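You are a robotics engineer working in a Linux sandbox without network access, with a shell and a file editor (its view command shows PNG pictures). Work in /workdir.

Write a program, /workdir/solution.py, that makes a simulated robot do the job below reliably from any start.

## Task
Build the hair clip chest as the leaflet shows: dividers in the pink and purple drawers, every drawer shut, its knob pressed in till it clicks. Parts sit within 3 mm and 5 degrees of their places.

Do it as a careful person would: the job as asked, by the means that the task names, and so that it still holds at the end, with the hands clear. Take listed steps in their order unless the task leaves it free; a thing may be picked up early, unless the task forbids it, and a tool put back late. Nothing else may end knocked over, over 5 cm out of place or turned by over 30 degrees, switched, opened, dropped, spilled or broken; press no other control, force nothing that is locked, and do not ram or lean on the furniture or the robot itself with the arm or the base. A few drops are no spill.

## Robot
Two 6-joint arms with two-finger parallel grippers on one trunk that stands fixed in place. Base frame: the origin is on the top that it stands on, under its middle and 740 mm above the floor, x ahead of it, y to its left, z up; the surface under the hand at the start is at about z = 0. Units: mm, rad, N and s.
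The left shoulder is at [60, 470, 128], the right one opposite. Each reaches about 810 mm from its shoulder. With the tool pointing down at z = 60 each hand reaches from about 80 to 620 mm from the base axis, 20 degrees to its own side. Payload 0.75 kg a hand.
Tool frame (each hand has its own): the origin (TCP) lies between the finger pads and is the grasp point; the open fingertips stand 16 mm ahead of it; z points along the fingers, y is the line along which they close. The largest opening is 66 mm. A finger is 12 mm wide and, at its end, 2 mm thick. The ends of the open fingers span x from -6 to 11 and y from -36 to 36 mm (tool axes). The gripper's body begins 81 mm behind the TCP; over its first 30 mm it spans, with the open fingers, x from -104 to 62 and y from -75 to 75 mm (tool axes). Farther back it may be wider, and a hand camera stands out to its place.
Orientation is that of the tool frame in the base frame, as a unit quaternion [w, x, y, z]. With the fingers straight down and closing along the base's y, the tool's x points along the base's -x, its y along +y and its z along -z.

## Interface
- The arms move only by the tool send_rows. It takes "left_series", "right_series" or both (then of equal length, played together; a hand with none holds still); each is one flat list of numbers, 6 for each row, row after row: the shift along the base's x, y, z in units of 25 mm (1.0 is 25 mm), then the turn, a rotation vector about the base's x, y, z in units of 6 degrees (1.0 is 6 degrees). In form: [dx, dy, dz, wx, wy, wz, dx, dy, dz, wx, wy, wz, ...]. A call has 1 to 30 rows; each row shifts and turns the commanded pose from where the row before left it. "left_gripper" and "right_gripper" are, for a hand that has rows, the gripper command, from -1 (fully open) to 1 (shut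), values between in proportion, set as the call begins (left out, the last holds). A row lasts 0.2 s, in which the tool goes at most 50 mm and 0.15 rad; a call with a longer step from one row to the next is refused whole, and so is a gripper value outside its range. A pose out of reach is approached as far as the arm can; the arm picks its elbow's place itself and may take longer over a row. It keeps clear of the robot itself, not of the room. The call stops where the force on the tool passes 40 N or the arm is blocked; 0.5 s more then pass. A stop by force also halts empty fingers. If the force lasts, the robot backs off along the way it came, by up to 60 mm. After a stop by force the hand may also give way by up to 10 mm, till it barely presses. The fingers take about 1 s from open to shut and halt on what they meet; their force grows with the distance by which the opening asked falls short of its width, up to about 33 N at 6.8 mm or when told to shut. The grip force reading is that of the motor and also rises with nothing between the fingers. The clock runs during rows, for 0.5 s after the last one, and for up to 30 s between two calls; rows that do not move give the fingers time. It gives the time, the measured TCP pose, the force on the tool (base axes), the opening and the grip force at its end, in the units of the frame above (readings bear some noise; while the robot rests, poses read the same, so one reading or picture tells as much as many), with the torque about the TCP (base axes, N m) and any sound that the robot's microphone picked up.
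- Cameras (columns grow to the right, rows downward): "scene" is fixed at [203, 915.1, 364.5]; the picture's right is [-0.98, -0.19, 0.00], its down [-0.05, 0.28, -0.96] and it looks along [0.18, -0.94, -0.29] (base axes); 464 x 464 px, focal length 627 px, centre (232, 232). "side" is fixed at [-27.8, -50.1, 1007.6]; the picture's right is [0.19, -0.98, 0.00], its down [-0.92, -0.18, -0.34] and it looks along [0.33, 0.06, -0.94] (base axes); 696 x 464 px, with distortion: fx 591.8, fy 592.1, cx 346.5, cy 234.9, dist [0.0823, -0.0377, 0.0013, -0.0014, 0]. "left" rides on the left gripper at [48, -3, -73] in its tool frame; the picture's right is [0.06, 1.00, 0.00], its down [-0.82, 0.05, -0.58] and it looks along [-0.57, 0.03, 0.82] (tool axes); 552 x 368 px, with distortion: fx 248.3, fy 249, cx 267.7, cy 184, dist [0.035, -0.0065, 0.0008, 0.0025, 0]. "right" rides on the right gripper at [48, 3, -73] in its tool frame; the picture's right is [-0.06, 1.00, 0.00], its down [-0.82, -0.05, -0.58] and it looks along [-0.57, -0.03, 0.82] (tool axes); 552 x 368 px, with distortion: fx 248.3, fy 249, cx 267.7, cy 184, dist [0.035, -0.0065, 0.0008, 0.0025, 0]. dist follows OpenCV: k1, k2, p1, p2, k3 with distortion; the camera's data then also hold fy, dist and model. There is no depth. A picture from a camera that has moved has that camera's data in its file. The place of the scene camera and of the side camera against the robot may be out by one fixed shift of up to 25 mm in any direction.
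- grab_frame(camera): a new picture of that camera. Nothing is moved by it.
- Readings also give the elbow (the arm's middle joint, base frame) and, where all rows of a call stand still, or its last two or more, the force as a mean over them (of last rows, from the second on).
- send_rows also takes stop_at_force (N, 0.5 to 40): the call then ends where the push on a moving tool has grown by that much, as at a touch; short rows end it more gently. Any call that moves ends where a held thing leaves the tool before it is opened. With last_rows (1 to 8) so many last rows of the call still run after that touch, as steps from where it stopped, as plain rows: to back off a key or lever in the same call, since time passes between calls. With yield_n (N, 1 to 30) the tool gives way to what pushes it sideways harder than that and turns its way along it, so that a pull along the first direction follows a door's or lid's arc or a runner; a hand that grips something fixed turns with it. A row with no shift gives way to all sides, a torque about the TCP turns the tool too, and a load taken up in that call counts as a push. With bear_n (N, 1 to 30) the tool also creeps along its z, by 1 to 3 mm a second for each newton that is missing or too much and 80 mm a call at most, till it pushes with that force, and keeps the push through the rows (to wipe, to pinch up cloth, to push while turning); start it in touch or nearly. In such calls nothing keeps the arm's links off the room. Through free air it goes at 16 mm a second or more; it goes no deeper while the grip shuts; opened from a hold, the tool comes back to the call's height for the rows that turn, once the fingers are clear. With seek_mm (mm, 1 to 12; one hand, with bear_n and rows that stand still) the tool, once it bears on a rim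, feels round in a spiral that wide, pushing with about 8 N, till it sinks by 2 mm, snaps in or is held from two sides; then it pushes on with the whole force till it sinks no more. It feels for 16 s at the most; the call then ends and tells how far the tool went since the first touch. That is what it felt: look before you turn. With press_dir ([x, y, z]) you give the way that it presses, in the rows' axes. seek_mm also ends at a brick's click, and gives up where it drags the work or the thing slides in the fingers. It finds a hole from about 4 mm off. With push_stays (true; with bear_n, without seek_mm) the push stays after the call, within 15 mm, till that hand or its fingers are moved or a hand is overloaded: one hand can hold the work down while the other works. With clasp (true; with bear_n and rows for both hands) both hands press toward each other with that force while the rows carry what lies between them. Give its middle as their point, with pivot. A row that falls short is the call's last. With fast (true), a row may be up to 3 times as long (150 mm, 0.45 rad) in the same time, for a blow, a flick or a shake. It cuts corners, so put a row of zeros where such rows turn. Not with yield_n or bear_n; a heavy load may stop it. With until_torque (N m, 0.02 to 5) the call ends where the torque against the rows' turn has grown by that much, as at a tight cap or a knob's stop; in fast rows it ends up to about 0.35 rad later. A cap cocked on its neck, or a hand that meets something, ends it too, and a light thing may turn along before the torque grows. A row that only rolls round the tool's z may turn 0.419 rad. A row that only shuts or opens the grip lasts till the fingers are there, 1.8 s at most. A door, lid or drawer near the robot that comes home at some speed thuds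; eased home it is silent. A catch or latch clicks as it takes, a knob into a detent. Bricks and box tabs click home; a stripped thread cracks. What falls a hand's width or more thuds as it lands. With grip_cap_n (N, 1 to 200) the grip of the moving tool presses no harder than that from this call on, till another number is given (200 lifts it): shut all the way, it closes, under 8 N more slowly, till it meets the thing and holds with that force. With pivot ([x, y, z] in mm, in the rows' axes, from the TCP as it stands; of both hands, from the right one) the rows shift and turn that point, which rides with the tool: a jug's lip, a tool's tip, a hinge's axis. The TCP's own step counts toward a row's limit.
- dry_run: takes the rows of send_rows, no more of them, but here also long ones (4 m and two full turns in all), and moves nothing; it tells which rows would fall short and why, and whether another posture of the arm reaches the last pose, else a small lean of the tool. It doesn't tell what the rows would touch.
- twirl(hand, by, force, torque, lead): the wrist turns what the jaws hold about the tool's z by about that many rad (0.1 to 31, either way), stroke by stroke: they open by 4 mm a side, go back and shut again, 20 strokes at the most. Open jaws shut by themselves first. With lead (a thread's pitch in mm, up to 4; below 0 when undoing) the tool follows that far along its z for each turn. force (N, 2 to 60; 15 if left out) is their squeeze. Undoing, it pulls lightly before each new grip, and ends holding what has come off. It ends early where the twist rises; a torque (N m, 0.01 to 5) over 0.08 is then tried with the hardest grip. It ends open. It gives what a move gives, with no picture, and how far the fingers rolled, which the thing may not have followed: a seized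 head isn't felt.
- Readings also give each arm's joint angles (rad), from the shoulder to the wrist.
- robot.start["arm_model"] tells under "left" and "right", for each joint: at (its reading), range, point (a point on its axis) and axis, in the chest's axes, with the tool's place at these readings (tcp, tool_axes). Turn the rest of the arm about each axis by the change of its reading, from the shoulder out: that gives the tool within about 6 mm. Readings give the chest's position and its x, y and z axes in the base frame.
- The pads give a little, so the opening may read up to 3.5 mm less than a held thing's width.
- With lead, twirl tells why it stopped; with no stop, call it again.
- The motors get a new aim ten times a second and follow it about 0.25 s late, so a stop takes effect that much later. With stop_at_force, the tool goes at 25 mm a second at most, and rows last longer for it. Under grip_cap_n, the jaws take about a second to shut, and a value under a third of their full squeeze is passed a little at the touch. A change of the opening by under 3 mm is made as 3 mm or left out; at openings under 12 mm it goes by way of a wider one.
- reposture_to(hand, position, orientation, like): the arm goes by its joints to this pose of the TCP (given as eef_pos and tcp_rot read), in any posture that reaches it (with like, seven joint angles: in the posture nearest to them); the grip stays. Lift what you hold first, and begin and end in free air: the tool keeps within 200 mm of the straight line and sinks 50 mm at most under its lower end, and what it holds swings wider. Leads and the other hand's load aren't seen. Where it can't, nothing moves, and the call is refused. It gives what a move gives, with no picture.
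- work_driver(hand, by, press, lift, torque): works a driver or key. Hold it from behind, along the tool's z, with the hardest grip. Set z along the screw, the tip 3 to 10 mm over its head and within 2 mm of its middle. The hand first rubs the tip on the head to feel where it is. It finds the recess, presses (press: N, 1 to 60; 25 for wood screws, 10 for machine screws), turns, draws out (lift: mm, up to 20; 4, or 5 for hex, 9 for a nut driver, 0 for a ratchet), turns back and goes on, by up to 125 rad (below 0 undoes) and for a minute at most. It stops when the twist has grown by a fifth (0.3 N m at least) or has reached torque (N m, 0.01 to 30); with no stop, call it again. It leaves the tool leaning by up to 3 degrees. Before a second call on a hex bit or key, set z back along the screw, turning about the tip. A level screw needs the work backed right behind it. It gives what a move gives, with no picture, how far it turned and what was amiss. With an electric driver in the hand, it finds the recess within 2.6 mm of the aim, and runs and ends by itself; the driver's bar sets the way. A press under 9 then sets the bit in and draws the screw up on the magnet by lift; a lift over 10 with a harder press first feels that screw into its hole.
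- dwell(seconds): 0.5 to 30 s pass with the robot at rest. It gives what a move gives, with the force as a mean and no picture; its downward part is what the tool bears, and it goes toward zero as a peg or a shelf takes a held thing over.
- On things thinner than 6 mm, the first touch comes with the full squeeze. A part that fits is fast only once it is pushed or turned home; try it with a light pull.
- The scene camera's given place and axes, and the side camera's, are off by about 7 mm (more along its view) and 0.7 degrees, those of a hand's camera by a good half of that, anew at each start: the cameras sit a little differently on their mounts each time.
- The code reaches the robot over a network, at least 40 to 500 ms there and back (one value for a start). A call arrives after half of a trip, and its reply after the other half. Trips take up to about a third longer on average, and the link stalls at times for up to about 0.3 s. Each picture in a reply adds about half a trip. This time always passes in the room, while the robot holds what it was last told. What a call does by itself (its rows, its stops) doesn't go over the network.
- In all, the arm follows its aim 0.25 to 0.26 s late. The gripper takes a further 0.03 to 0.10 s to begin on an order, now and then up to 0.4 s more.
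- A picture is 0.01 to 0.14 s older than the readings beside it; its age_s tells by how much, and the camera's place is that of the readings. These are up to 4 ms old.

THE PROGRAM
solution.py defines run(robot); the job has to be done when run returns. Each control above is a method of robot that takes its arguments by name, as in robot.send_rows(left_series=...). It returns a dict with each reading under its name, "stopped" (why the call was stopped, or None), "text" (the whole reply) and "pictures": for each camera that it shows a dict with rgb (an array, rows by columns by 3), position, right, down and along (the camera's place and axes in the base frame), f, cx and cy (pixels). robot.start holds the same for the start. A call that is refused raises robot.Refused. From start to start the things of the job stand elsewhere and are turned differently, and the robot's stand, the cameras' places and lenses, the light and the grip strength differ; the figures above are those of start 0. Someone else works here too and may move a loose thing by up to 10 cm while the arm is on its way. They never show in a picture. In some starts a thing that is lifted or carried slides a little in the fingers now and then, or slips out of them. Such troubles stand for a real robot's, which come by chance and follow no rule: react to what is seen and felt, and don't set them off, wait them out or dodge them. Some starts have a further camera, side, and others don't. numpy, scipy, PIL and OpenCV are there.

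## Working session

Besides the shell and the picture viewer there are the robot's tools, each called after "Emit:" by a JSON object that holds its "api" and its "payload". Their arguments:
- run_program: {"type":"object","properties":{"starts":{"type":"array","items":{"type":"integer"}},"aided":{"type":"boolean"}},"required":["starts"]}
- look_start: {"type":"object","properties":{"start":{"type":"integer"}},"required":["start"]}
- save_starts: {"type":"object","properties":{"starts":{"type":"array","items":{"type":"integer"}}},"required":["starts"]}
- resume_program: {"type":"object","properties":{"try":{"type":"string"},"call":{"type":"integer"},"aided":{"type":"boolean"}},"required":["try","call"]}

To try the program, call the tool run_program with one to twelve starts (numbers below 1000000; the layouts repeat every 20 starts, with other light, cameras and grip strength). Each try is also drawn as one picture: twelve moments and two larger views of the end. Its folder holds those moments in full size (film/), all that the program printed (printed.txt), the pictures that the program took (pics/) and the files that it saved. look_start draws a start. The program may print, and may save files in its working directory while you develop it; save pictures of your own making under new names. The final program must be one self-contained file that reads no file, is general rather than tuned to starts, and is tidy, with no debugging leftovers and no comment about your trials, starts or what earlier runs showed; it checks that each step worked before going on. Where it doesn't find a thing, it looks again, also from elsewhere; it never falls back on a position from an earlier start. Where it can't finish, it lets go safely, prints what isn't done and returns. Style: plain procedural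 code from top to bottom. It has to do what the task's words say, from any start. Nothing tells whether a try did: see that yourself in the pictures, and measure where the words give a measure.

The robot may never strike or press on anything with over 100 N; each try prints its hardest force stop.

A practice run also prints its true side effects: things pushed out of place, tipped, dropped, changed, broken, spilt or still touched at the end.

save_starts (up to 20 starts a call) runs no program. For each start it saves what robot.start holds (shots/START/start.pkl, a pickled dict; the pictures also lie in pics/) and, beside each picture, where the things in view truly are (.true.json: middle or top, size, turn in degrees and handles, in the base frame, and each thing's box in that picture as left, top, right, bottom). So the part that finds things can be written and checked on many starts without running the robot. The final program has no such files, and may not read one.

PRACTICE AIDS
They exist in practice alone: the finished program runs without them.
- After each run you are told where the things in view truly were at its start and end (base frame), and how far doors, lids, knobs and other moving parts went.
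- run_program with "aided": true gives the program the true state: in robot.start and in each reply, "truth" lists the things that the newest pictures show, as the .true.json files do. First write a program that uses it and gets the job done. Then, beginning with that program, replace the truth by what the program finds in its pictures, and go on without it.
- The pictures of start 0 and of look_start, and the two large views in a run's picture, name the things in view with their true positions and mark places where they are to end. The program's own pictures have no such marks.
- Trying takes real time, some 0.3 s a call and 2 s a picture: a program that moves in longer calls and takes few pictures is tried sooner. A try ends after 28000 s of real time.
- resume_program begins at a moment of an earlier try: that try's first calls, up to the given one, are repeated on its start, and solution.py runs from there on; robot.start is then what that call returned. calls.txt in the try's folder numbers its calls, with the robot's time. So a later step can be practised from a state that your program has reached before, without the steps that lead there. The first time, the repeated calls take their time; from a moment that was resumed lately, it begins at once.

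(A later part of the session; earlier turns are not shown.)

```bash
cd /workdir && cat src/c_model.py src/d_vis.py
```

```text
# ---------------------------------------------------------------- the parts' shapes
# A part's origin is the middle of its foot; x runs along its width and its front faces -y.

PLINTH, FLOOR, STOREY = 18.0, 4.3, 39.2
DRAWERS = ("purple", "green", "pink")
DRAWER_HEIGHT, HOLE_HEIGHT, SLOT_Y = 34.0, 17.0, 3.15


def tier_boxes(z):
    top = z + STOREY
    return [(-68, 68, -50, 50, z, z + FLOOR), (-68, -60, -50, 50, z, top), (60, 68, -50, 50, z, top),
            (-68, 68, 44.8, 50, z, top), (-3, 3, -50, 50, z, top)]


DRAWER_BOXES = [(-28, 28, -47, 47, 0, 3), (-28, -25, -47, 47, 0, DRAWER_HEIGHT), (25, 28, -47, 47, 0, DRAWER_HEIGHT),
                (-28, 28, 44, 47, 0, DRAWER_HEIGHT), (-28, 28, -47, -41, 0, DRAWER_HEIGHT)]
KNOB_PROFILE = [(0.7, 0), (0.7, 1.3), (1.4, 2.05), (5.6, 2.05), (5.6, 4.8), (6.3, 4.8), (10.5, 3.3), (11.2, 3.3), (11.2, 6.7),
                (12, 7.5), (19.2, 7.5), (20.2, 6.7), (20.2, 0)]
BOXES = dict(base=tier_boxes(PLINTH) + [(-78, 78, -59, 59, 0, PLINTH)], tier=tier_boxes(0),
             top=[(-68, 68, -50, 50, 0, 10), (-33, 33, -6, 6, 26, 36)], divider=[(-24.5, 24.5, -1.5, 1.5, 0, 28)],
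             purple=DRAWER_BOXES, green=DRAWER_BOXES, pink=DRAWER_BOXES, rack=[(-40, 40, -40, 40, -5, 7)],
             knob=[(-a, a, -b, b, 12, 19) for a, b in ((7.1, 2.4), (5.3, 5.3), (2.4, 7.1))]
             + [(-3.1, 3.1, -3.1, 3.1, 6, 6.5), (-2.5, 2.5, -2.5, 2.5, 6, 20), (-1, 1, -1, 1, 0, 6)])
COLOUR = dict(base="wood", tier="wood", top="wood", divider="white", purple="purple", green="green", pink="pink",
              knob="brass", rack=None)
COUNTS = dict(base=1, tier=2, top=1, purple=2, green=2, pink=2, divider=4, knob=6)
# How each kind may rest: on the table, on a tray, in a rack, or lying.
RESTS = dict(base=[shift()], tier=[shift(z=4)], top=[shift(z=4)], purple=[shift(z=4)], green=[shift(z=4)], pink=[shift(z=4)],
             divider=[shift(z=5)], knob=[shift(z=6), shift(z=11) @ spin(Y, -90)])
shapes = {}


def inside(boxes, points):
    return ((points[:, None] > boxes[:, 0::2]) & (points[:, None] < boxes[:, 1::2])).all(2).any(1)


def hidden(boxes, eye, points):
    """Which points a box hides from the eye."""
    d = points - eye + 1e-9
    low, high = (boxes[:, 0::2] + 0.15 - eye) / d[:, None], (boxes[:, 1::2] - 0.15 - eye) / d[:, None]
    enter, leave = np.minimum(low, high).max(2), np.maximum(low, high).min(2)
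    return ((enter < leave) & (enter < 1) & (leave > 0)).any(1)


def box_edges(boxes, spacing):
    """Samples of the outer edges: point, the normals of the two faces, the length that each stands for."""
    rows = []
    for box in boxes:
        for a in range(3):
            b, c = (a + 1) % 3, (a + 2) % 3
            length = box[2 * a + 1] - box[2 * a]
            count = max(1, int(round(length / spacing)))
            for i, j in ((0, 0), (0, 1), (1, 0), (1, 1)):
                for k in range(count):
                    point = np.zeros(3)
                    point[[a, b, c]] = box[2 * a] + (k + 0.5) * length / count, box[2 * b + i], box[2 * c + j]
                    rows.append(np.r_[point, np.eye(3)[b] * (2 * i - 1), np.eye(3)[c] * (2 * j - 1), length / count])
    E = np.array(rows)
    p, m, n = E[:, :3], 0.2 * E[:, 3:6], 0.2 * E[:, 6:9]
    return np.unique(E[~(inside(boxes, p + m - n) | inside(boxes, p - m + n) | inside(boxes, p + m + n))].round(4), axis=0)


def round_edges(profile):
    """The like for a turned part: its rims, and the lines between narrow facets along it."""
    rows = []
    profile = np.array(profile, float)
    runs = unit(np.diff(profile, axis=0))
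    for angle in np.arange(36) * 10.0:
        here, before, after = (spin(Z, angle + d)[:3, :3] for d in (0, -5, 5))
        normals = [np.array([dz, 0, -dr]) for dz, dr in runs]
        for k, ((z0, r0), (z1, r1)) in enumerate(zip(profile[:-1], profile[1:])):
            if k and runs[k - 1, 0] * runs[k, 1] < runs[k - 1, 1] * runs[k, 0] and (r0 > 4 or angle % 30 == 0):
                rows.append(np.r_[here @ (r0, 0, z0), here @ normals[k - 1], here @ normals[k], r0 / (5.7 if r0 > 4 else 1.9)])
            for f in (np.arange(int(z1 - z0)) + 0.5) / max(int(z1 - z0), 1):
                rows.append(np.r_[here @ (r0 + f * (r1 - r0), 0, z0 + f * (z1 - z0)), before @ normals[k], after @ normals[k], 1])
    return np.array(rows)


def shape(kind):
    """A kind's boxes, edge samples (with a number for the line that each lies on) and bounds."""
    if kind not in shapes:
        boxes = np.array(BOXES[kind], float)
        E = round_edges(KNOB_PROFILE) if kind == "knob" else box_edges(boxes, 1.5 if kind == "divider" else 3.0)
        if kind == "base":
            E = E[(np.abs(E[:, 0]) < 69) | (np.abs(E[:, 1]) < 50.5)]
        if kind == "top":
            E = E[E[:, 2] < 11]
        if kind in DRAWERS:
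            ring = [np.array([np.cos(a), 0, np.sin(a)]) for a in np.arange(12) * np.pi / 6]
            E = np.r_[E, [np.r_[2.6 * r + (0, -47, HOLE_HEIGHT), -Y, -r, 1.5] for r in ring]]
        lines = np.c_[E[:, 3:9].round(), (E[:, :3] * E[:, 3:6]).sum(1).round(), (E[:, :3] * E[:, 6:9]).sum(1).round()]
        E = np.c_[E, np.unique(lines + 0.0, axis=0, return_inverse=True)[1].ravel()]
        shapes[kind] = dict(boxes=boxes, edges=E, low=boxes[:, 0::2].min(0), high=boxes[:, 1::2].max(0))
    return shapes[kind]


# ---------------------------------------------------------------- pictures

# The finger's outline in tool axes, with y counted outward from the middle of its pad.
FINGER_LINES = np.array([[(13.35, 14.8, -13.9), (7.57, 2.83, 14.3)], [(8.48, 0.14, 16.0), (-2.0, -0.16, 15.4)],
                         [(-2.9, 0.11, 14.6), (-21.26, 5.19, -36.1)]])
FINGER_HULLS = [[(8.5, 0, 16), (7.6, 2.8, 16), (-2.4, 0, 16), (19.7, 28, -45), (-30, 7.5, -60), (-30, 40, -60)],
                [(25.2, 5, -45), (25.2, 70, -45), (-30, 7.5, -60), (-30, 70, -60)]]
TABLE_CHROMA = np.array([0.32, 0.03])
LINE_ERROR = 0.1


def project(view, points):
    """Pixels of points given in the camera's axes."""
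    z = np.maximum(points[..., 2], 1.0)
    x, y = points[..., 0] / z, points[..., 1] / z
    k1, k2, p1, p2, k3 = view["dist"]
    r = np.minimum(x * x + y * y, 3.0)
    g = 1 + r * (k1 + r * (k2 + r * k3))
    return np.stack([view["f"] * (x * g + 2 * p1 * x * y + p2 * (r + 2 * x * x)) + view["cx"] - 0.5,
                     view["fy"] * (y * g + p1 * (r + 2 * y * y) + 2 * p2 * x * y) + view["cy"] - 0.5], -1)


def rays(view, pixels):
    K = np.array([[view["f"], 0, view["cx"] - 0.5], [0, view["fy"], view["cy"] - 0.5], [0, 0, 1]])
    flat = cv2.undistortPoints(np.array(pixels, float).reshape(-1, 1, 2), K, np.array(view["dist"], float)).reshape(-1, 2)
    return np.c_[flat, np.ones(len(flat))]


def pixel_jacobian(view, T, points):
    """Pixels of a part's points, and how they move with small steps of the part."""
    pixels = project(view, carry(T, points))
    steps = np.diag([1e-2] * 3 + [1e-4] * 3)
    return pixels, np.stack([(project(view, carry(nudge(T, s), points)) - pixels) / s.sum() for s in steps], -1)


def sample(image, pixels, how=cv2.INTER_LINEAR):
    grid = pixels.reshape(len(pixels), -1, 2).astype(np.float32)
    return cv2.remap(image, grid, None, how, borderMode=cv2.BORDER_REPLICATE).reshape(pixels.shape[:-1] + image.shape[2:])


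def blur(image, sigma):
    return cv2.GaussianBlur(image.astype(np.float32), (0, 0), sigma)


def chroma(rgb):
    L = np.log(blur(rgb, 1.0) + 6)
    return np.dstack([L[..., 0] - L[..., 2], L[..., 1] - (L[..., 0] + L[..., 2]) / 2])


def balance_colours(hand, view):
    """Takes the table, the commonest bright and mildly warm colour, as the camera's reference."""
    c, light = chroma(view["rgb"]), blur(view["rgb"].mean(2), 1.0)
    table = (light > 0.6 * np.percentile(light, 90)) & (np.abs(c - TABLE_CHROMA) < (0.18, 0.1)).all(2)
    arms[hand]["cast"] = np.median(c[table], axis=0) - TABLE_CHROMA
    arms[hand]["light"] = float(np.median(light[table]))


def colour_mask(view, colour):
    """How much each pixel looks like the colour, from 0 to 1."""
    if colour not in view:
        u, v = np.moveaxis(view["chroma"], 2, 0)
        light = blur(view["rgb"].mean(2), 0.7) / arms[view["hand"]]["light"]
        ridge = cv2.morphologyEx(light, cv2.MORPH_TOPHAT, np.ones((11, 11), np.uint8))
        margins = dict(ridge=[(0.3 - np.abs(u - 0.03)) / 0.06, (0.12 - np.abs(v)) / 0.05, (light - 0.72) / 0.15, (ridge - 0.25) / 0.15],
                       wood=[(u - 0.5) / 0.12, (v + 0.08) / 0.05, (0.2 * u + 0.05 - v) / 0.05],
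                       brass=[(u - 0.62) / 0.12, (v - 0.2 * u + 0.02) / 0.03],
                       purple=[(-0.16 - v) / 0.08, (0.06 - u) / 0.1], pink=[(-0.13 - v) / 0.08, (u - 0.12) / 0.1],
                       green=[(v - 0.16) / 0.08, (0.25 - u) / 0.1],
                       white=[(0.2 - np.abs(u - 0.03)) / 0.06, (0.1 - np.abs(v)) / 0.05, (light - 0.66) / 0.12])[colour]
        view[colour] = (np.clip(0.5 + np.min(margins, axis=0), 0, 1) * view["free"]).astype(np.float32)
    return view[colour]


def finger_points(points, width):
    """Points of one finger's outline for both fingers, in tool axes."""
    one = np.array(points, float) + (0, width / 2, 0)
    return one * (1, -1, 1), one


def make_view(hand, picture):
    arm = arms[hand]
    view = dict(picture, hand=hand, fy=picture.get("fy", picture["f"]), dist=picture.get("dist", [0.0] * 5))
    view["smooth"] = blur(view["rgb"], 0.7) * (110 / arm["light"])
    view["chroma"] = chroma(view["rgb"]) - arm["cast"]
    covered = np.zeros(view["rgb"].shape[:2], np.uint8)
    for hull in FINGER_HULLS:
        for points in finger_points(hull, arm["width"]):
            pixels = project(view, carry(inverse(arm["mount"]), points))
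            cv2.fillConvexPoly(covered, cv2.convexHull(pixels.round().astype(np.int32)), 1)
    view["free"] = cv2.dilate(covered, np.ones((7, 7), np.uint8)) == 0
    return view


def in_view(view, points):
    """Which points (camera's axes) show in the picture, clear of the fingers."""
    pixels = project(view, points)
    height, width = view["free"].shape
    good = (points[..., 2] > 15) & (pixels > 3).all(-1) & (pixels < (width - 4, height - 4)).all(-1)
    at = np.where(good[..., None], pixels, 0).astype(int)
    return good & view["free"][at[..., 1], at[..., 0]]


def edge_offsets(image, pixels, normals, reach):
    """Along each normal: the offsets tried, where the change peaks (finely), and the change there."""
    offsets = np.arange(-reach - 1, reach + 1.01, 0.5)
    line = pixels[:, None] + normals[:, None] * offsets[:, None]
    side = normals[:, None, ::-1] * (1, -1)
    profile = sum(sample(image, line + side * s, cv2.INTER_CUBIC) for s in (-1.2, 0, 1.2)) / 3
    change = np.linalg.norm(profile[:, 2:] - profile[:, :-2], axis=2)
    before, here, after = change[:, :-2], change[:, 1:-1], change[:, 2:]
    peaks = (here >= after) & (here > before)
    fine = offsets[2:-2] + 0.25 * peaks * (before - after) / np.minimum(before - 2 * here + after, -1e-6)
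    return fine, here * peaks


def find_mount(hand, picture, reply):
    """Where the camera sits on the hand, from the outline of the open fingers. Returns its covariance."""
    arm = arms[hand]
    axes = np.array([picture["right"], picture["down"], picture["along"]]).T
    nominal = inverse(read_pose(reply, hand)) @ pose(picture["position"], turn_of(axes))
    arm["mount"] = nominal
    view = make_view(hand, picture)
    along = np.concatenate([[a + (b - a) * f for f in np.linspace(*span)]
                            for (a, b), span in zip(FINGER_LINES, ((0.03, 0.97, 20), (0.2, 0.8, 6), (0.03, 0.97, 20)))])
    ahead = along + 0.3 * np.repeat(unit(FINGER_LINES[:, 1] - FINGER_LINES[:, 0]), (20, 6, 20), axis=0)
    points, further = np.vstack(finger_points(along, arm["width"])), np.vstack(finger_points(ahead, arm["width"]))
    seen = carry(inverse(nominal), points)
    tangents = unit(project(view, carry(inverse(nominal), further)) - project(view, seen))
    outward = tangents[:, ::-1] * (-1, 1) * np.sign(points[:, 1:2])
    light = np.log(blur(view["rgb"].max(2), 2.0) + 30)
    grid = np.stack(np.meshgrid(np.arange(-9, 10), np.arange(-9, 10), np.arange(-18, 19, 1.5)), -1).reshape(-1, 3)
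    pixels = project(view, seen - grid[:, None])
    contrast = np.minimum(sample(light, pixels + 3 * outward) - sample(light, pixels - 3 * outward), 0.5).mean(1)
    mount = nudge(nominal, np.r_[grid[contrast.argmax()], 0, 0, 0])
    prior = np.diag(1 / np.array([5, 5, 7, 0.006, 0.006, 0.006]) ** 2)
    for reach in (5, 4, 3, 2, 2, 2):
        pixels, J = pixel_jacobian(view, np.eye(4), carry(inverse(mount), points))
        fine, change = edge_offsets(view["smooth"], pixels, outward, reach)
        dark = 1 / (sample(light, pixels[:, None] + outward[:, None] * (fine[..., None] - 2.5)) - 2.5) ** 4
        best = (change * dark).argmax(1)[:, None]
        miss, strength = np.take_along_axis(fine, best, 1)[:, 0], np.take_along_axis(change, best, 1)[:, 0]
        A = -np.einsum("ni,nij->nj", outward, J)
        weight = np.minimum(strength / 20, 1) / (1 + (miss / (0.25 * reach)) ** 2)
        information = A.T @ (A * weight[:, None]) + prior
        mount = nudge(mount, np.linalg.solve(information, A.T @ (weight * miss) + prior @ step_to(mount, nominal)))
    arm["mount"] = mount
    return np.linalg.inv(information) + np.diag([0.3, 0.3, 0.6, 0.001, 0.001, 0.001]) ** 2


# ---------------------------------------------------------------- fitting a part to a picture

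def skims_knob(eye, E):
    """Which edge samples of a knob lie on its silhouette: a ray just outside them misses the knob."""
    ray, normal = unit(E[:, :3] - eye), E[:, 3:6] + E[:, 6:9]
    outside = E[:, :3] + 0.3 * unit(normal - ray * (normal * ray).sum(1, keepdims=True))
    along = outside[:, None] + ray[:, None] * np.arange(-22, 22, 0.5)[:, None]
    return (np.hypot(along[..., 0], along[..., 1]) > np.interp(along[..., 2], *np.transpose(KNOB_PROFILE))).all(1)


def outline(view, kind, T, blockers):
    """The edge samples that show of a part at T in the camera's axes; blockers are other parts there."""
    eye = inverse(T)[:3, 3]
    E = shape(kind)["edges"]
    facing = np.stack([(unit(eye - E[:, :3]) * E[:, k:k + 3]).sum(1) for k in (3, 6)], 1)
    keep = facing.prod(1) < 0 if kind == "knob" else facing.max(1) > 0.05
    keep &= in_view(view, carry(T, E[:, :3]))
    keep[keep] = skims_knob(eye, E[keep]) if kind == "knob" else ~hidden(shape(kind)["boxes"], eye, E[keep, :3])
    for other, place in blockers:
        into = inverse(place) @ T
        boxes, p, m, n = shape(other)["boxes"], E[keep, :3], E[keep, 3:6], E[keep, 6:9]
        touching = inside(boxes, carry(into, p + 1.6 * m - n)) | inside(boxes, carry(into, p + 1.6 * n - m))
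        keep[keep] = ~(hidden(boxes, inverse(place)[:3, 3], carry(into, p)) | touching & (COLOUR[other] == COLOUR[kind]))
    E, facing = E[keep], facing[keep]
    pixels, J = pixel_jacobian(view, T, E[:, :3])
    tangents = project(view, carry(T, E[:, :3] + 0.1 * unit(np.cross(E[:, 3:6], E[:, 6:9])))) - pixels
    normals = unit(tangents[:, ::-1] * (-1, 1))
    onto_face = np.where((facing[:, 0] > facing[:, 1])[:, None], -E[:, 6:9], -E[:, 3:6])
    normals *= np.where((np.einsum("nij,nj->ni", J[..., :3], onto_face) * normals).sum(1) > 0, -1, 1)[:, None]
    return dict(points=E[:, :3], pixels=pixels, normals=normals, J=J, rim=facing.min(1) < 0, line=E[:, 10].astype(int),
                size=np.minimum(np.linalg.norm(tangents, axis=1) * 10 * E[:, 9] / 6, 1),
                tinted=(E[:, 2] > PLINTH + 0.1) | (kind != "base"))


def edge_maps(view, sigma):
    """For each of eight directions, how near each pixel is to an edge across that direction."""
    if "edges" not in view:
        gx, gy = cv2.Sobel(view["smooth"], -1, 1, 0) / 8, cv2.Sobel(view["smooth"], -1, 0, 1) / 8
        xx, xy, yy = (gx * gx).sum(2), (gx * gy).sum(2), (gy * gy).sum(2)
        across = [np.sqrt(np.abs(xx * c * c + 2 * xy * c * s + yy * s * s))
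                  for c, s in ((np.cos(a), np.sin(a)) for a in np.arange(8) * np.pi / 8)]
        view["edges"] = [np.where(view["free"], np.clip((across[k] - 1.3 * across[(k + 4) % 8] - 0.6) / 4, 0, 1), 0.15)
                         for k in range(8)]
    if ("edges", sigma) not in view:
        view["edges", sigma] = np.vstack([blur(image, sigma) for image in view["edges"]])
    return view["edges", sigma]


def search(view, kind, T, spread, blockers):
    """Narrows a wide guess (T, with covariance spread) down by rounds of random tries."""
    rng = np.random.default_rng(0)
    height, width = view["free"].shape
    tint = np.where(view["free"], colour_mask(view, COLOUR[kind]), 0.5)
    for _ in range(9):
        edge = outline(view, kind, T, blockers)
        if len(edge["points"]) < 12:
            break
        pick = rng.permutation(len(edge["points"]))[:140]
        pixels, normals, J, rim, tinted = (edge[key][pick] for key in ("pixels", "normals", "J", "rim", "tinted"))
        scatter = np.sqrt(np.einsum("nij,jk,nik->", J, spread, J) / len(J) / 2)
        if scatter < 0.8:
            break
        sigma = 1.0 if scatter < 3 else 2.0 if scatter < 8 else 4.0
        tries = rng.standard_normal((1500, 6)) @ np.linalg.cholesky(spread).T
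        at = np.clip(pixels + np.einsum("nij,kj->kni", J, tries), 0, (width - 1, height - 1))
        layer = np.round(np.arctan2(normals[:, 1], normals[:, 0]) / np.pi * 8) % 8 * height
        score = sample(edge_maps(view, sigma), at + np.c_[0 * layer, layer]).mean(1) * (1 + sigma / 2)
        soft = blur(tint, sigma)
        score += (sample(soft, at - normals * sigma) * tinted).mean(1)
        score -= (sample(soft, at + normals * (1 + 1.5 * sigma)) * rim * tinted).mean(1) * 0.7
        best = tries[np.argsort(-score)[:25]]
        T, spread = nudge(T, best[:8].mean(0)), np.cov(best.T) + 0.1 * spread
    return T


def refine(view, kind, T, guess, spread, blockers):
    """Draws the part's edges onto those of the picture. Returns the fit, or None if too little shows."""
    tint, prior = colour_mask(view, COLOUR[kind]), np.linalg.inv(spread)
    image, inset = (60 * np.minimum(view["chroma"][..., :1], 0.85), 3) if kind == "knob" else (view["smooth"], 1.5)
    for reach in (3, 2.5, 2, 1.5, 1.5):
        edge = outline(view, kind, T, blockers)
        pixels, normals = edge["pixels"], edge["normals"]
        if len(pixels) < 12:
            return None
        fine, change = edge_offsets(image, pixels, normals, reach)
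        coloured = sample(tint, pixels[:, None] + normals[:, None] * (fine[..., None] - inset))
        coloured = np.where(edge["tinted"][:, None] & (kind != "divider"), np.minimum(1.0, 0.1 + 2 * coloured), 1.0)
        if kind == "knob":
            coloured *= 1 - sample(tint, pixels[:, None] + normals[:, None] * (fine[..., None] + 2.5))
        merit = np.clip(change / 8 - 0.2, 0, 1) * coloured
        best = (merit * np.exp(-0.5 * (fine / (0.7 * reach)) ** 2)).argmax(1)[:, None]
        miss, merit = np.take_along_axis(fine, best, 1)[:, 0], np.take_along_axis(merit, best, 1)[:, 0]
        A, step = np.einsum("ni,nij->nj", normals, edge["J"]), np.zeros(6)
        if kind == "knob":
            # Brass glints, so its colour gives the edge, and that lies a little off all round.
            share = 0.85 * merit / (merit.sum() + 1e-6)
            A, miss = 0.6 * (A - share @ A), 0.6 * (miss - share @ miss)
        for _ in range(4):
            weight = merit * edge["size"] / (1 + ((miss - A @ step) / (0.25 * reach)) ** 2) / 0.35 ** 2
            step = np.linalg.solve(A.T @ (A * weight[:, None]) + prior, A.T @ (weight * miss) + prior @ step_to(T, guess))
        T, miss = nudge(T, step), miss - A @ step
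    matched = np.minimum(4 * merit, 1) * np.exp(-0.5 * (miss / 0.6) ** 2) * edge["size"]
    weight /= 1 + np.bincount(edge["line"], weight)[edge["line"]] * (A[:, :3] ** 2).sum(1) * LINE_ERROR ** 2
    U, strength, V = np.linalg.svd(A * np.sqrt(weight)[:, None], full_matrices=False)
    return dict(kind=kind, pose=T, rows=strength[:, None] * V, miss=U.T @ (np.sqrt(weight) * miss), support=matched.sum(),
                quality=matched.sum() / edge["size"].sum(), pixels=pixels, matched=matched / edge["size"])


def fit_part(view, kind, guess, spread, blockers):
    return refine(view, kind, search(view, kind, guess, spread, blockers), guess, spread, blockers)
```

```bash
cd /workdir && cat src/e_filter.py src/f_hands.py
```

```text
# ---------------------------------------------------------------- the filter
# Per arm it keeps 24 numbers: joint offsets, flex under weight, a local joint error, the camera's mount.
# Per part it keeps a pose: in the base frame, or in the tool's axes while a hand holds the part.

parts = {}
belief = {}
GOOD_FIT = dict(base=0.5, tier=0.5, top=0.55, purple=0.55, green=0.55, pink=0.55, divider=0.45, knob=0.45)


def sigmas(along, turn):
    """A covariance from standard deviations along the axes (mm) and about them (degrees)."""
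    return np.diag(np.r_[along * np.ones(3), np.radians(turn) * np.ones(3)] ** 2)


def set_up_filter(start):
    for kind, count in COUNTS.items():
        for k in range(count):
            name = kind if count == 1 else "%s %d" % (kind, k + 1)
            parts[name] = dict(kind=kind, slot=48 + 6 * len(parts), pose=np.eye(4), hand=None, lost=True, racked=False, built=False)
    belief["P"] = np.zeros((48 + 6 * len(parts),) * 2)
    for k, (hand, arm) in enumerate(arms.items()):
        picture = start["pictures"][hand]
        balance_colours(hand, picture)
        arm["slot"] = 24 * k
        block = np.diag(np.r_[[0.04] * 6, [0.0, 0.002, 0.003, 0.02, 0.02, 0.0], [LOCAL_ERROR] * 6, np.zeros(6)] ** 2)
        block[18:, 18:] = find_mount(hand, picture, start)
        belief["P"][24 * k:24 * k + 24, 24 * k:24 * k + 24] = block


def put(name, T, spread, hand=None):
    """Sets a part's pose anew."""
    part, P = parts[name], belief["P"]
    own = slice(part["slot"], part["slot"] + 6)
    P[own], P[:, own] = 0, 0
    P[own, own] = spread
    part.update(pose=T, hand=hand, lost=False)


def loosen(names, spread):
    """Allows that the parts have moved as one, by spread in the axes of the first."""
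    G = np.zeros((len(belief["P"]), 6))
    for name in names:
        G[parts[name]["slot"]:parts[name]["slot"] + 6] = adjoint(inverse(where(name)) @ where(names[0]))
    belief["P"] += G @ spread @ G.T


def attach(name, carrier, place, spread):
    """Sets a part down at a place in the axes of another, and counts it to the chest."""
    put(name, where(carrier) @ place, spread)
    P, A = belief["P"], adjoint(inverse(place))
    own, other = (slice(parts[n]["slot"], parts[n]["slot"] + 6) for n in (name, carrier))
    P[own] = A @ P[other]
    P[:, own] = P[:, other] @ A.T
    P[own, own] += spread
    parts[name]["built"] = True


def respin(name, degrees):
    """Counts a symmetric part as turned about its own z."""
    part, P, A = parts[name], belief["P"], adjoint(spin(Z, -degrees))
    own = slice(part["slot"], part["slot"] + 6)
    P[own] = A @ P[own]
    P[:, own] = P[:, own] @ A.T
    part["pose"] = part["pose"] @ spin(Z, degrees)


def where(name):
    part = parts[name]
    return tool(part["hand"]) @ part["pose"] if part["hand"] else part["pose"]


def camera(hand):
    return tool(hand) @ arms[hand]["mount"]


def arm_rows(hand, T, with_mount):
    """How the filter's numbers move a frame at T that rides on the hand, in that frame's axes."""
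    arm = arms[hand]
    at, J = jacobian(hand, true_joints(hand))
    J = adjoint(inverse(T) @ at) @ J
    G = np.zeros((6, len(belief["P"])))
    G[:, arm["slot"]:arm["slot"] + 18] = np.c_[J, J * weight_torque(hand, arm["q"]), J]
    if with_mount:
        G[:, arm["slot"] + 18:arm["slot"] + 24] = adjoint(inverse(T) @ at @ arm["mount"])
    return G


def expect(hand, name):
    """The part's pose in the camera's axes, and how the filter's numbers move it."""
    part, T = parts[name], where(name)
    G = -arm_rows(hand, T, True)
    G[:, part["slot"]:part["slot"] + 6] = np.eye(6)
    if part["hand"]:
        G += arm_rows(part["hand"], T, False)
    return inverse(camera(hand)) @ T, G


def absorb(hand, name, fit):
    """Corrects the filter by a fit of the part in the hand's picture."""
    P, A = belief["P"], fit["rows"]
    noise = np.eye(6) + A @ sigmas(0.08, 0.06) @ A.T
    done = np.zeros(len(P))
    for _ in range(3):
        T, G = expect(hand, name)
        H = A @ G
        gain = np.linalg.solve(H @ P @ H.T + noise, H @ P).T
        step = gain @ (fit["miss"] - A @ step_to(fit["pose"], T) + H @ done) - done
        done += step
        for arm in arms.values():
            own = step[arm["slot"]:arm["slot"] + 24]
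            arm.update(offset=arm["offset"] + own[:6], flex=arm["flex"] + own[6:12], local=arm["local"] + own[12:18],
                       mount=nudge(arm["mount"], own[18:]))
        for part in parts.values():
            part["pose"] = nudge(part["pose"], step[part["slot"]:part["slot"] + 6])
    P -= gain @ H @ P
    belief["P"] = (P + P.T) / 2


def surprise(hand, name, fit, extra=0):
    """The squared distance, in standard deviations, between a fit and what the filter expected."""
    T, G = expect(hand, name)
    A = fit["rows"]
    miss = fit["miss"] - A @ step_to(fit["pose"], T)
    return miss @ np.linalg.solve(np.eye(6) + A @ (G @ belief["P"] @ G.T + sigmas(0.12, 0.1) + extra) @ A.T, miss)


def age_arms():
    """Forgets the local joint errors as the arms move on."""
    P = belief["P"]
    for hand, arm in arms.items():
        own, kept = slice(arm["slot"] + 12, arm["slot"] + 18), local_share(hand, arm["q"])
        P[own] *= kept
        P[:, own] *= kept
        P[own, own] += np.eye(6) * (1 - kept ** 2) * LOCAL_ERROR ** 2
        arm.update(local=arm["local"] * kept, looked=arm["q"])


def look(robot, hand):
    picture = robot.grab_frame(camera=hand)["pictures"][hand]
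    age_arms()
    return make_view(hand, picture)


def blockers_of(hand, name, T):
    """The other known parts that may hide a part at T from the hand's camera, in the camera's axes."""
    to_camera = inverse(camera(hand))
    found = [("rack", T)] if parts[name]["racked"] else []
    for other, part in parts.items():
        if other != name and not part["lost"]:
            place = to_camera @ where(other)
            share = np.clip(place[:3, 3] @ T[:3, 3] / (T[:3, 3] @ T[:3, 3]), 0, 1)
            if norm(place[:3, 3] - share * T[:3, 3]) < 160:
                found.append((part["kind"], place))
    return found


def measure(view, name, extra=0):
    """Fits a known part where the filter expects it, give or take extra. Returns the fit, or None."""
    hand = view["hand"]
    T, G = expect(hand, name)
    spread = 2 * G @ belief["P"] @ G.T + sigmas(0.3, 0.3) + extra
    return fit_part(view, parts[name]["kind"], T, spread, blockers_of(hand, name, T))


def upright(T, spread):
    """A spread given in the base's axes, in those of T."""
    A = np.kron(np.eye(2), T[:3, :3].T)
    return A @ spread @ A.T


def level(name, slack):
    """The spread of a part that slides and turns on the table."""
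    return upright(where(name), sigmas(np.array([slack, slack, 0.0]), np.array([0.0, 0.0, 0.6 * slack])))


def chest():
    return [name for name in parts if parts[name]["built"]]


def slip(name, slack):
    """The spread of a held part that slides and turns between the pads."""
    A = adjoint(inverse(parts[name]["pose"]) @ pose(PAD))
    return A @ sigmas(np.array([0.6, 0.1, 0.6]) * slack, np.array([0.6, 2.0, 0.3]) * slack) @ A.T


def sight(view, name, slacks=(0, 3, 9)):
    """Measures a part and corrects the filter, allowing that it moved if it must have. Tells whether it showed."""
    hand, part = view["hand"], parts[name]
    play = slip if part["hand"] else level
    own = sigmas(0.35, 0.3)
    best, merit = None, GOOD_FIT[part["kind"]]
    for slack in slacks:
        fit = measure(view, name, play(name, slack))
        note(view, name, slack, fit)
        if fit and fit["support"] > (3 if part["kind"] == "knob" else 8) and surprise(hand, name, fit, own + play(name, slack + 1)) < 30:
            doubt = 0.12 * (surprise(hand, name, fit, own) > 30)
            if fit["quality"] - doubt > merit:
                best, merit = fit, fit["quality"] - doubt
        if merit > GOOD_FIT[part["kind"]] + 0.1:
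            break
    if best and surprise(hand, name, best) > 22:
        slack = next((slack for slack in (0, 1, 2, 4, 8) if surprise(hand, name, best, own + play(name, slack)) < 15), 16)
        loosen([name], own)
        loosen([name] + [other for other in chest() if other != name and part["built"]], play(name, 2 * slack))
        log('    moved', name, slack)
    if best:
        absorb(hand, name, best)
    return best is not None


# ---------------------------------------------------------------- finding parts

def known():
    return [name for name, part in parts.items() if not part["lost"] and not part["hand"]]


def bounds(kind, T):
    """The least and the greatest corner of the box round a part at T."""
    form = shape(kind)
    middle, half = carry(T, (form["low"] + form["high"]) / 2), np.abs(T[:3, :3]) @ (form["high"] - form["low"]) / 2
    return middle - half, middle + half


def taken(point):
    """Whether a known part stands at the point."""
    for name in known():
        form, p = shape(parts[name]["kind"]), carry(inverse(where(name)), point)
        if (p > form["low"] - 5).all() and (p < form["high"] + 5).all():
            return True
    return False


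def guesses(view, kind, rest, count):
    """Poses, from the rest pose shifted and turned on the table, where the picture has the part's colour and outline."""
    rng = np.random.default_rng(0)
    tint = colour_mask(view, "ridge" if kind == "divider" else COLOUR[kind])
    rows, columns = np.nonzero(tint > 0.7)
    if len(rows) < 12:
        return []
    low, high = bounds("tier", shift(z=PLINTH) @ rest) if kind == "base" else bounds(kind, rest)
    high[2] -= dict(base=0, top=28).get(kind, 0)
    level_seen = high[2] if kind == "divider" else (low[2] + high[2]) / 2
    eye, pick = camera(view["hand"]), rng.integers(len(rows), size=15000)
    d = rays(view, np.c_[columns[pick], rows[pick]]) @ eye[:3, :3].T
    spots = eye[:3, 3] + d * ((level_seen - eye[2, 3]) / np.minimum(d[:, 2], -1e-3))[:, None]
    spots = spots[(spots[:, 0] > 70) & (spots[:, 0] < 545) & (np.abs(spots[:, 1]) < 600)]
    if not len(spots):
        return []
    yaws = rng.uniform(0, np.pi, len(spots))
    ring = np.array([(x, y) for x in (-1, -0.5, 0, 0.5, 1) for y in (-1, -0.5, 0, 0.5, 1) if max(abs(x), abs(y)) == 1])
    soft = blur(np.where(view["free"], tint, 0.4), 1.0 if kind in ("divider", "knob") else 2.0)

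    def tint_at(flat, z):
        x = spots[:, :1] + np.outer(np.cos(yaws), flat[:, 0]) - np.outer(np.sin(yaws), flat[:, 1])
        y = spots[:, 1:2] + np.outer(np.sin(yaws), flat[:, 0]) + np.outer(np.cos(yaws), flat[:, 1])
        points = carry(inverse(eye), np.stack([x, y, 0 * x + z], -1))
        return np.where(in_view(view, points), sample(soft, project(view, points)), 0.4)

    half = (high - low)[:2] / 2
    within, around = ring * np.maximum(half - 4, 0), ring * (half + 6)
    score = (tint_at(within, high[2]) + tint_at(within, level_seen)).mean(1) / 2
    beside = np.minimum(tint_at(around, high[2]), tint_at(around, low[2]))
    score -= beside.max(1) if kind == "divider" else beside.mean(1)
    if kind == "knob":
        flips = range(0, 360, 30 if rest[2, 2] < 0.9 else 360)
    else:
        flips = (0,) if kind in ("top", "divider") else (0, 180)
    found = []
    while len(found) < count * len(flips) and score.max() > 0.25:
        k = score.argmax()
        if not taken(spots[k] - 2 * Z):
            found += [pose(spots[k]) @ spin(Z, np.degrees(yaws[k]) + flip) @ shift(*-(low + high)[:2] / 2, -level_seen) @ rest
                      for flip in flips]
        close = np.linalg.norm(spots - spots[k], axis=1) < max(14, 0.6 * half.min())
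        score[close & ((np.abs(np.sin(yaws - yaws[k])) < 0.5) | (kind == "knob"))] = -1
    return found


def merit_of(fit):
    """The edges that a fit explains, less those that it misses."""
    return fit["support"] * (1 - 0.8 * (1 / fit["quality"] - 1)) if fit and fit["quality"] > 0.1 else -np.inf


def try_guess(view, name, T):
    """Fits a lost part near the guess T, which holds in the picture but leaves the distance and the tilt open."""
    put(name, T, np.zeros((6, 6)))
    parts[name].update(lost=True, racked=parts[name]["kind"] in ("divider", "knob") and T[2, 2] > 0.9)
    seen, G = expect(view["hand"], name)
    doubt = np.diag(upright(inverse(T), G @ belief["P"] @ G.T))
    ray = np.r_[(T[:3, 3] - camera(view["hand"])[:3, 3]), 0, 0, 0]
    spread = sigmas(np.array([3, 3, 1]), np.array([0, 0, 8])) + np.diag(np.r_[0, 0, 0, doubt[3:5] + 2e-5, 0])
    spread += np.outer(ray, ray) * (doubt[2] + 4) / ray[2] ** 2
    return fit_part(view, parts[name]["kind"], seen, upright(T, spread), blockers_of(view["hand"], name, seen))


def discover(view, kinds):
    """Enters the lost parts of these kinds, which share a colour, that the picture shows well."""
    tries = []
    for kind in kinds:
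        missing = [name for name in parts if parts[name]["kind"] == kind and parts[name]["lost"]]
        for rest in RESTS[kind] if missing else []:
            for T in guesses(view, kind, rest, len(missing) + 2 + 2 * (kind in ("top", "divider"))):
                fit = try_guess(view, missing[0], T)
                edges = carry(fit["pose"], shape(kind)["edges"][:, :3]) if fit else None
                if fit and fit["quality"] > 0.62 and in_view(view, edges).mean() > 0.7:
                    tries.append((merit_of(fit), kind, T, fit, parts[missing[0]]["racked"]))
    for merit, kind, T, fit, racked in sorted(tries, key=lambda entry: -entry[0]):
        missing = [name for name in parts if parts[name]["kind"] == kind and parts[name]["lost"]]
        if missing and merit > 2 and not taken(np.mean(bounds(kind, camera(view["hand"]) @ fit["pose"]), axis=0)):
            put(missing[0], T, upright(T, sigmas(np.array([40, 40, 0.5 if kind == "base" else 1.5]), np.array([0.2, 0.2, 30]))))
            parts[missing[0]].update(racked=racked, lost=surprise(view["hand"], missing[0], fit) > 30)
            note(view, missing[0], -1, fit)
            if not parts[missing[0]]["lost"]:
                absorb(view["hand"], missing[0], fit)


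def share_in_view(view, name):
    return in_view(view, carry(expect(view["hand"], name)[0], shape(parts[name]["kind"])["edges"][:, :3])).mean()


def take_stock(view):
    """Measures the known large parts that a picture shows, and looks in it for the lost parts."""
    for name in known():
        if parts[name]["kind"] not in ("divider", "knob") and not parts[name]["built"] and share_in_view(view, name) > 0.7:
            sight(view, name, (0,))
    for kinds in (["purple"], ["green"], ["pink"], ["base", "tier", "top"], ["divider"], ["knob"]):
        discover(view, kinds)


# ---------------------------------------------------------------- moving among the parts

PARK = dict(left=shift(250, 300, 230) @ DOWN, right=shift(270, -300, 230) @ DOWN)
BODY = np.array([(x, y, z) for x in np.linspace(-104, 62, 8) for y in np.linspace(-75, 75, 7) for z in (-81, -110)]
                + [(x, y, -62) for x in (30, 64) for y in (-21, 0, 21)]
                + [(x, y, z) for x in (-35, 35) for y in (-35, 35) for z in (-140, -170, -200)])


def held(hand):
    return next((name for name, part in parts.items() if part["hand"] == hand), None)


def clashes(points, margin, but=None):
    """Whether any of the points comes within the margin of a known part."""
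    for name in known():
        form, p = shape(parts[name]["kind"]), carry(inverse(where(name)), points)
        if name != but and ((p > form["low"] - margin) & (p < form["high"] + margin)).all(1).any():
            return True
    return False


def cramped(T, name):
    """Whether the gripper's body at T is too near the table, the robot's pole or any part but the one named."""
    points = carry(T, BODY)
    near_pole = np.linalg.norm(points[:, :2], axis=1) < np.where(points[:, 2] < 120, 66, 25)
    return points[:, 2].min() < 13 or near_pole.any() or clashes(points, np.array([12, 12, 4]), name)


def travel(robot, hand, goal):
    """Rises till all is clear, crosses by the joints so that the wrist turns the way it can, and comes down to the goal."""
    here, name = tool(hand), held(hand)
    points = np.vstack([BODY, *finger_points(FINGER_HULLS[0], arms[hand]["width"])]
                       + ([carry(parts[name]["pose"], shape(parts[name]["kind"])["edges"][::5, :3])] if name else []))
    for height in np.arange(min(here[2, 3], goal[2, 3]), 330, 15):
        up, over = (shift(z=max(0.0, height - T[2, 3])) @ T for T in (here, goal))
        rise, end = line(hand, true_joints(hand), [up], 15.0), solve(hand, over)
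        if end is None:
            raise Trouble("a pose is out of reach")
        count = int(max(np.abs(end - rise[-1]).max() / 0.11, norm(over[:3, 3] - up[:3, 3]) / 28)) + 2
        across = []
        for f in (1 - np.cos(np.linspace(0, np.pi, count + 1)[1:])) / 4 + np.linspace(0, 0.5, count + 1)[1:]:
            between = rise[-1] + (end - rise[-1]) * f
            T = chain(hand, between)[0]
            raised = solve(hand, shift(z=max(0.0, height - T[2, 3])) @ T, between)
            across.append(between if raised is None else raised)
        swept = np.vstack([carry(chain(hand, q)[0], points) for q in rise[-1:] + across])
        if swept[:, 2].min() > 45 and not clashes(swept, np.array([25, 25, 18])):
            break
    drive(robot, hand, [readings_for(hand, q) for q in rise + across + line(hand, end, [goal], 15.0)])


def park(robot, hand):
    """Takes the hand off the chest if it leans on it, and out of the other's way."""
    arm = arms[hand]
    if arm["leaning"] is not None:
        push, arm["leaning"] = arm["leaning"], None
        bear(robot, hand, arm["q"], push, 0 * push)
        move(robot, hand, shift(z=35) @ tool(hand), pace=10)
    if norm(tool(hand)[:3, 3] - PARK[hand][:3, 3]) > 40:
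        travel(robot, hand, PARK[hand])


def make_way(robot, hand):
    """Parks the other hand, unless that holds the chest down."""
    other = "left" if hand == "right" else "right"
    if arms[other]["leaning"] is None:
        park(robot, other)


def grasps(point, turns, leans):
    """Tool poses in a part's axes with the pads at the point, each with a cost: the first lean is the best."""
    return [(shift(*point) @ spin(Z, turn) @ spin(Y, -lean) @ DOWN @ pose(-PAD), abs(lean - leans[0]) / 100)
            for turn in turns for lean in leans]


def easiest(hand, options, *places):
    """The grasp that strains the arm least with the part at and just above these places, and its cost."""
    costs = [cost + strain(hand, *[shift(z=rise) @ T @ G for T in places for rise in (0, 45)]) for G, cost in options]
    return options[int(np.argmin(costs))][0], min(costs)


# ---------------------------------------------------------------- looking for parts

def loose(kind):
    return [name for name in known() if parts[name]["kind"] == kind and not parts[name]["built"]]


def look_down(robot, hand, point, distance, leans):
    """A picture from above the point, or None if the arm can't get there."""
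    options = [(G @ shift(z=-distance), cost + 0.3 * (turn != 0)) for turn in (0, 40, -40, 80, -80)
               for G, cost in grasps((0, 0, 0), (turn,), leans)]
    costs = [cost + strain(hand, pose(point) @ G) for G, cost in options]
    if min(costs) == np.inf:
        return None
    make_way(robot, hand)
    travel(robot, hand, pose(point) @ options[int(np.argmin(costs))][0])
    set_grip(robot, hand, 66)
    return look(robot, hand)


def survey(robot, rows, kind=None):
    """Looks the table over in rows, with each hand on its own side, till a part of the kind is found."""
    for hand in arms:
        park(robot, hand)
    for x in rows:
        for hand, lanes in (("left", (370, 215, 60)), ("right", (-60, -215, -370))):
            for y in lanes:
                view = look_down(robot, hand, (x, y, 0), 215, (-10, 5, 20, 35))
                if view:
                    take_stock(view)
                if kind and loose(kind):
                    return


def find(robot, hand, kind):
    """A loose part of the kind, freshly made out from close above."""
    for tries in range(6):
        if not loose(kind):
            survey(robot, (265, 150, 380), kind)
        if not loose(kind):
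            break
        name = min(loose(kind), key=lambda name: norm(where(name)[:2, 3] - (250, 0)))
        low, high = bounds(kind, where(name))
        spot = np.r_[(low + high)[:2] / 2, high[2]]
        distance = max(115, 0.9 * norm(shape(kind)["high"][:2]) * 2) * (1 + 0.1 * tries)
        view = look_down(robot, hand, spot - 0.15 * distance * X, distance, (0, 15, 30))
        if view is None:
            raise Trouble(name + " is out of reach")
        for other in loose(kind):
            parts[other]["lost"] = other == name or share_in_view(view, other) > 0.7
        unseen = loose(kind)
        discover(view, [kind])
        seen = [other for other in loose(kind) if other not in unseen]
        if seen:
            return min(seen, key=lambda other: norm(where(other)[:3, 3] - spot))
        view = look_down(robot, hand, spot * (1, 1, 0) - 25 * X, 230, (0, 15, 30))
        if view:
            discover(view, [kind])
    raise Trouble("no loose " + kind + " part is to be seen")


def must_see(robot, hand, *names):
    """Takes a picture and measures the parts in it. A loose one that doesn't show counts as lost."""
    view = look(robot, hand)
    for name in names:
        if not sight(view, name):
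            parts[name]["lost"] = not parts[name]["built"] and not parts[name]["hand"]
            raise Trouble(name + " is not where it was")
    return view


def sight_all(robot, hand, *names):
    view = look(robot, hand)
    return [sight(view, name) for name in names]


# ---------------------------------------------------------------- taking and placing

GRIP_WIDTH = dict(base=6, tier=6, top=12, purple=56, green=56, pink=56, divider=49, knob=15)


def grip_holds(hand, name):
    return -3.8 < arms[hand]["width"] - GRIP_WIDTH[parts[name]["kind"]] < 1.5


def choose_grasp(hand, name, options, flips, *places):
    """The easiest grasp of a part that is to go to the places, if need be from another of its like sides."""
    best = None, np.inf, 0
    for flip in flips:
        T = where(name) @ spin(Z, flip)
        roomy = [(G, cost) for G, cost in options if not cramped(T @ G, name)]
        if roomy:
            best = min(best, easiest(hand, roomy, T, *places) + (flip,), key=lambda choice: choice[1])
    if best[0] is None:
        raise Trouble(name + " is out of reach")
    respin(name, best[2])
    return best[0]


def take_hold(hand, name, G):
    """Enters a part as held: the pads centre it and square it, and leave the rest as it stood."""
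    parts[name].update(origin=where(name), racked=False)
    G = nudge(G, step_to(G, inverse(where(name)) @ tool(hand)) * (1, 0, 1, 0, 1, 0))
    A = adjoint(G @ pose(PAD))
    put(name, inverse(G), A @ sigmas(np.array([1.0, 0.5, 1.0]), np.array([2.0, 2.0, 1.5])) @ A.T, hand=hand)


def pick(robot, hand, name, G, opening):
    """Looks at the part twice on the way in, grips it and checks the grip."""
    travel(robot, hand, where(name) @ G @ shift(z=-65))
    must_see(robot, hand, name)
    set_grip(robot, hand, opening)
    move(robot, hand, where(name) @ G @ shift(z=-26), pace=12)
    must_see(robot, hand, name)
    goal = where(name) @ G
    arms[hand]["way_out"] = [goal @ shift(z=-40)]
    move(robot, hand, goal @ shift(z=-20), goal, pace=7)
    settle(robot, hand, goal, 0.9, PAD)
    log('  pick miss', name, step_to(tool(hand), goal) * [1, 1, 1, 57, 57, 57])
    set_grip(robot, hand, 0)
    if not grip_holds(hand, name):
        set_grip(robot, hand, opening)
        raise Trouble("the grip on " + name + " failed")
    take_hold(hand, name, G)
    arms[hand]["way_out"] = []


def fetch(robot, hand, kind, options, flips, opening, *places):
    """Finds a part of the kind, picks it up and lifts it clear, unless the hand holds one already."""
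    if not held(hand):
        name = find(robot, hand, kind)
        pick(robot, hand, name, choose_grasp(hand, name, options, flips, *places), opening)
        move(robot, hand, shift(z=25) @ tool(hand), pace=6)
    return held(hand)


def holding(name, place):
    """The tool pose that has the held part at the place."""
    return place @ inverse(parts[name]["pose"])


def offset(name, place, point=(0, 0, 0)):
    """How far a point of the part is from where the place has it, in the place's axes."""
    return carry(inverse(place) @ where(name), point) - point


def work_in(robot, hand, name, at, way, watch, point=(0, 0, 0), push=5.5, depth=2.2, force=0):
    """Lines the held part up before the mouth of its seat and pushes it in, at least by the depth.

    at() is its pose at the mouth and way the direction that leads in, in its own axes. Where it catches, it is
    drawn back and tried a little to the side.
    """
    sides = [axis for axis in (X, Y, Z) if abs(axis @ way) < 0.5]
    for a, b in ((0, 0), (0, 0), (1, 0), (-1, 0), (0, 1), (0, -1), (1, 1), (-1, -1), (1, -1), (-1, 1), (2, 0), (-2, 0), (0, 2), (0, -2)):
        aside = 0.7 * (a * sides[0] + b * sides[1])
        sight_all(robot, hand, *watch)
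        back, before, within = (holding(name, at() @ pose(aside + reach * way)) for reach in (-4, -2.5, push))
        settle(robot, hand, before, 0.45, carry(parts[name]["pose"], point))
        log('  before', offset(name, at(), point), turn_of(inverse(at()) @ where(name)) * 57.3)
        if norm(offset(name, at(), point) - aside + 2.5 * way) > 4:
            break
        press(robot, hand, before, within)
        if force:
            bear(robot, hand, arms[hand]["q"], 0 * way, force * at()[:3, :3] @ way)
        log('  pressed', offset(name, at(), point))
        if offset(name, at(), point) @ way > depth:
            return
        press(robot, hand, within, before, back, pace=3)
    raise Trouble(name + " does not go in")


def set_down(robot, hand):
    """Puts the held part back where it stood. A knob is laid down where the top stood."""
    name = held(hand)
    place = parts[name]["origin"]
    if parts[name]["kind"] == "knob":
        place = pose(parts["top"]["origin"][:3, 3] + 9 * Z, turn_of(spin(Y, -90) @ spin(Z, 180)))
    travel(robot, hand, shift(z=30) @ holding(name, place))
    press(robot, hand, shift(z=30) @ holding(name, place), holding(name, place), pace=5)
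    set_grip(robot, hand, min(66, arms[hand]["width"] + 18))
    put(name, place, sigmas(3, 3))
    move(robot, hand, tool(hand) @ shift(z=-50), pace=10)


def recover(robot):
    """After trouble: backs out, notes a dropped part, and makes sure of the arms' commands."""
    for hand, arm in arms.items():
        name, way_out, arm["way_out"] = held(hand), arm["way_out"], []
        if name:
            take_readings(robot.dwell(seconds=1))
        if name and not grip_holds(hand, name):
            put(name, where(name), sigmas(3, 3))
            parts[name]["lost"] = True
        if arm["leaning"] is None:
            try:
                move(robot, hand, *way_out or [shift(z=15) @ tool(hand)], pace=8)
            except Trouble:
                pass
            take_command(robot, hand)
```

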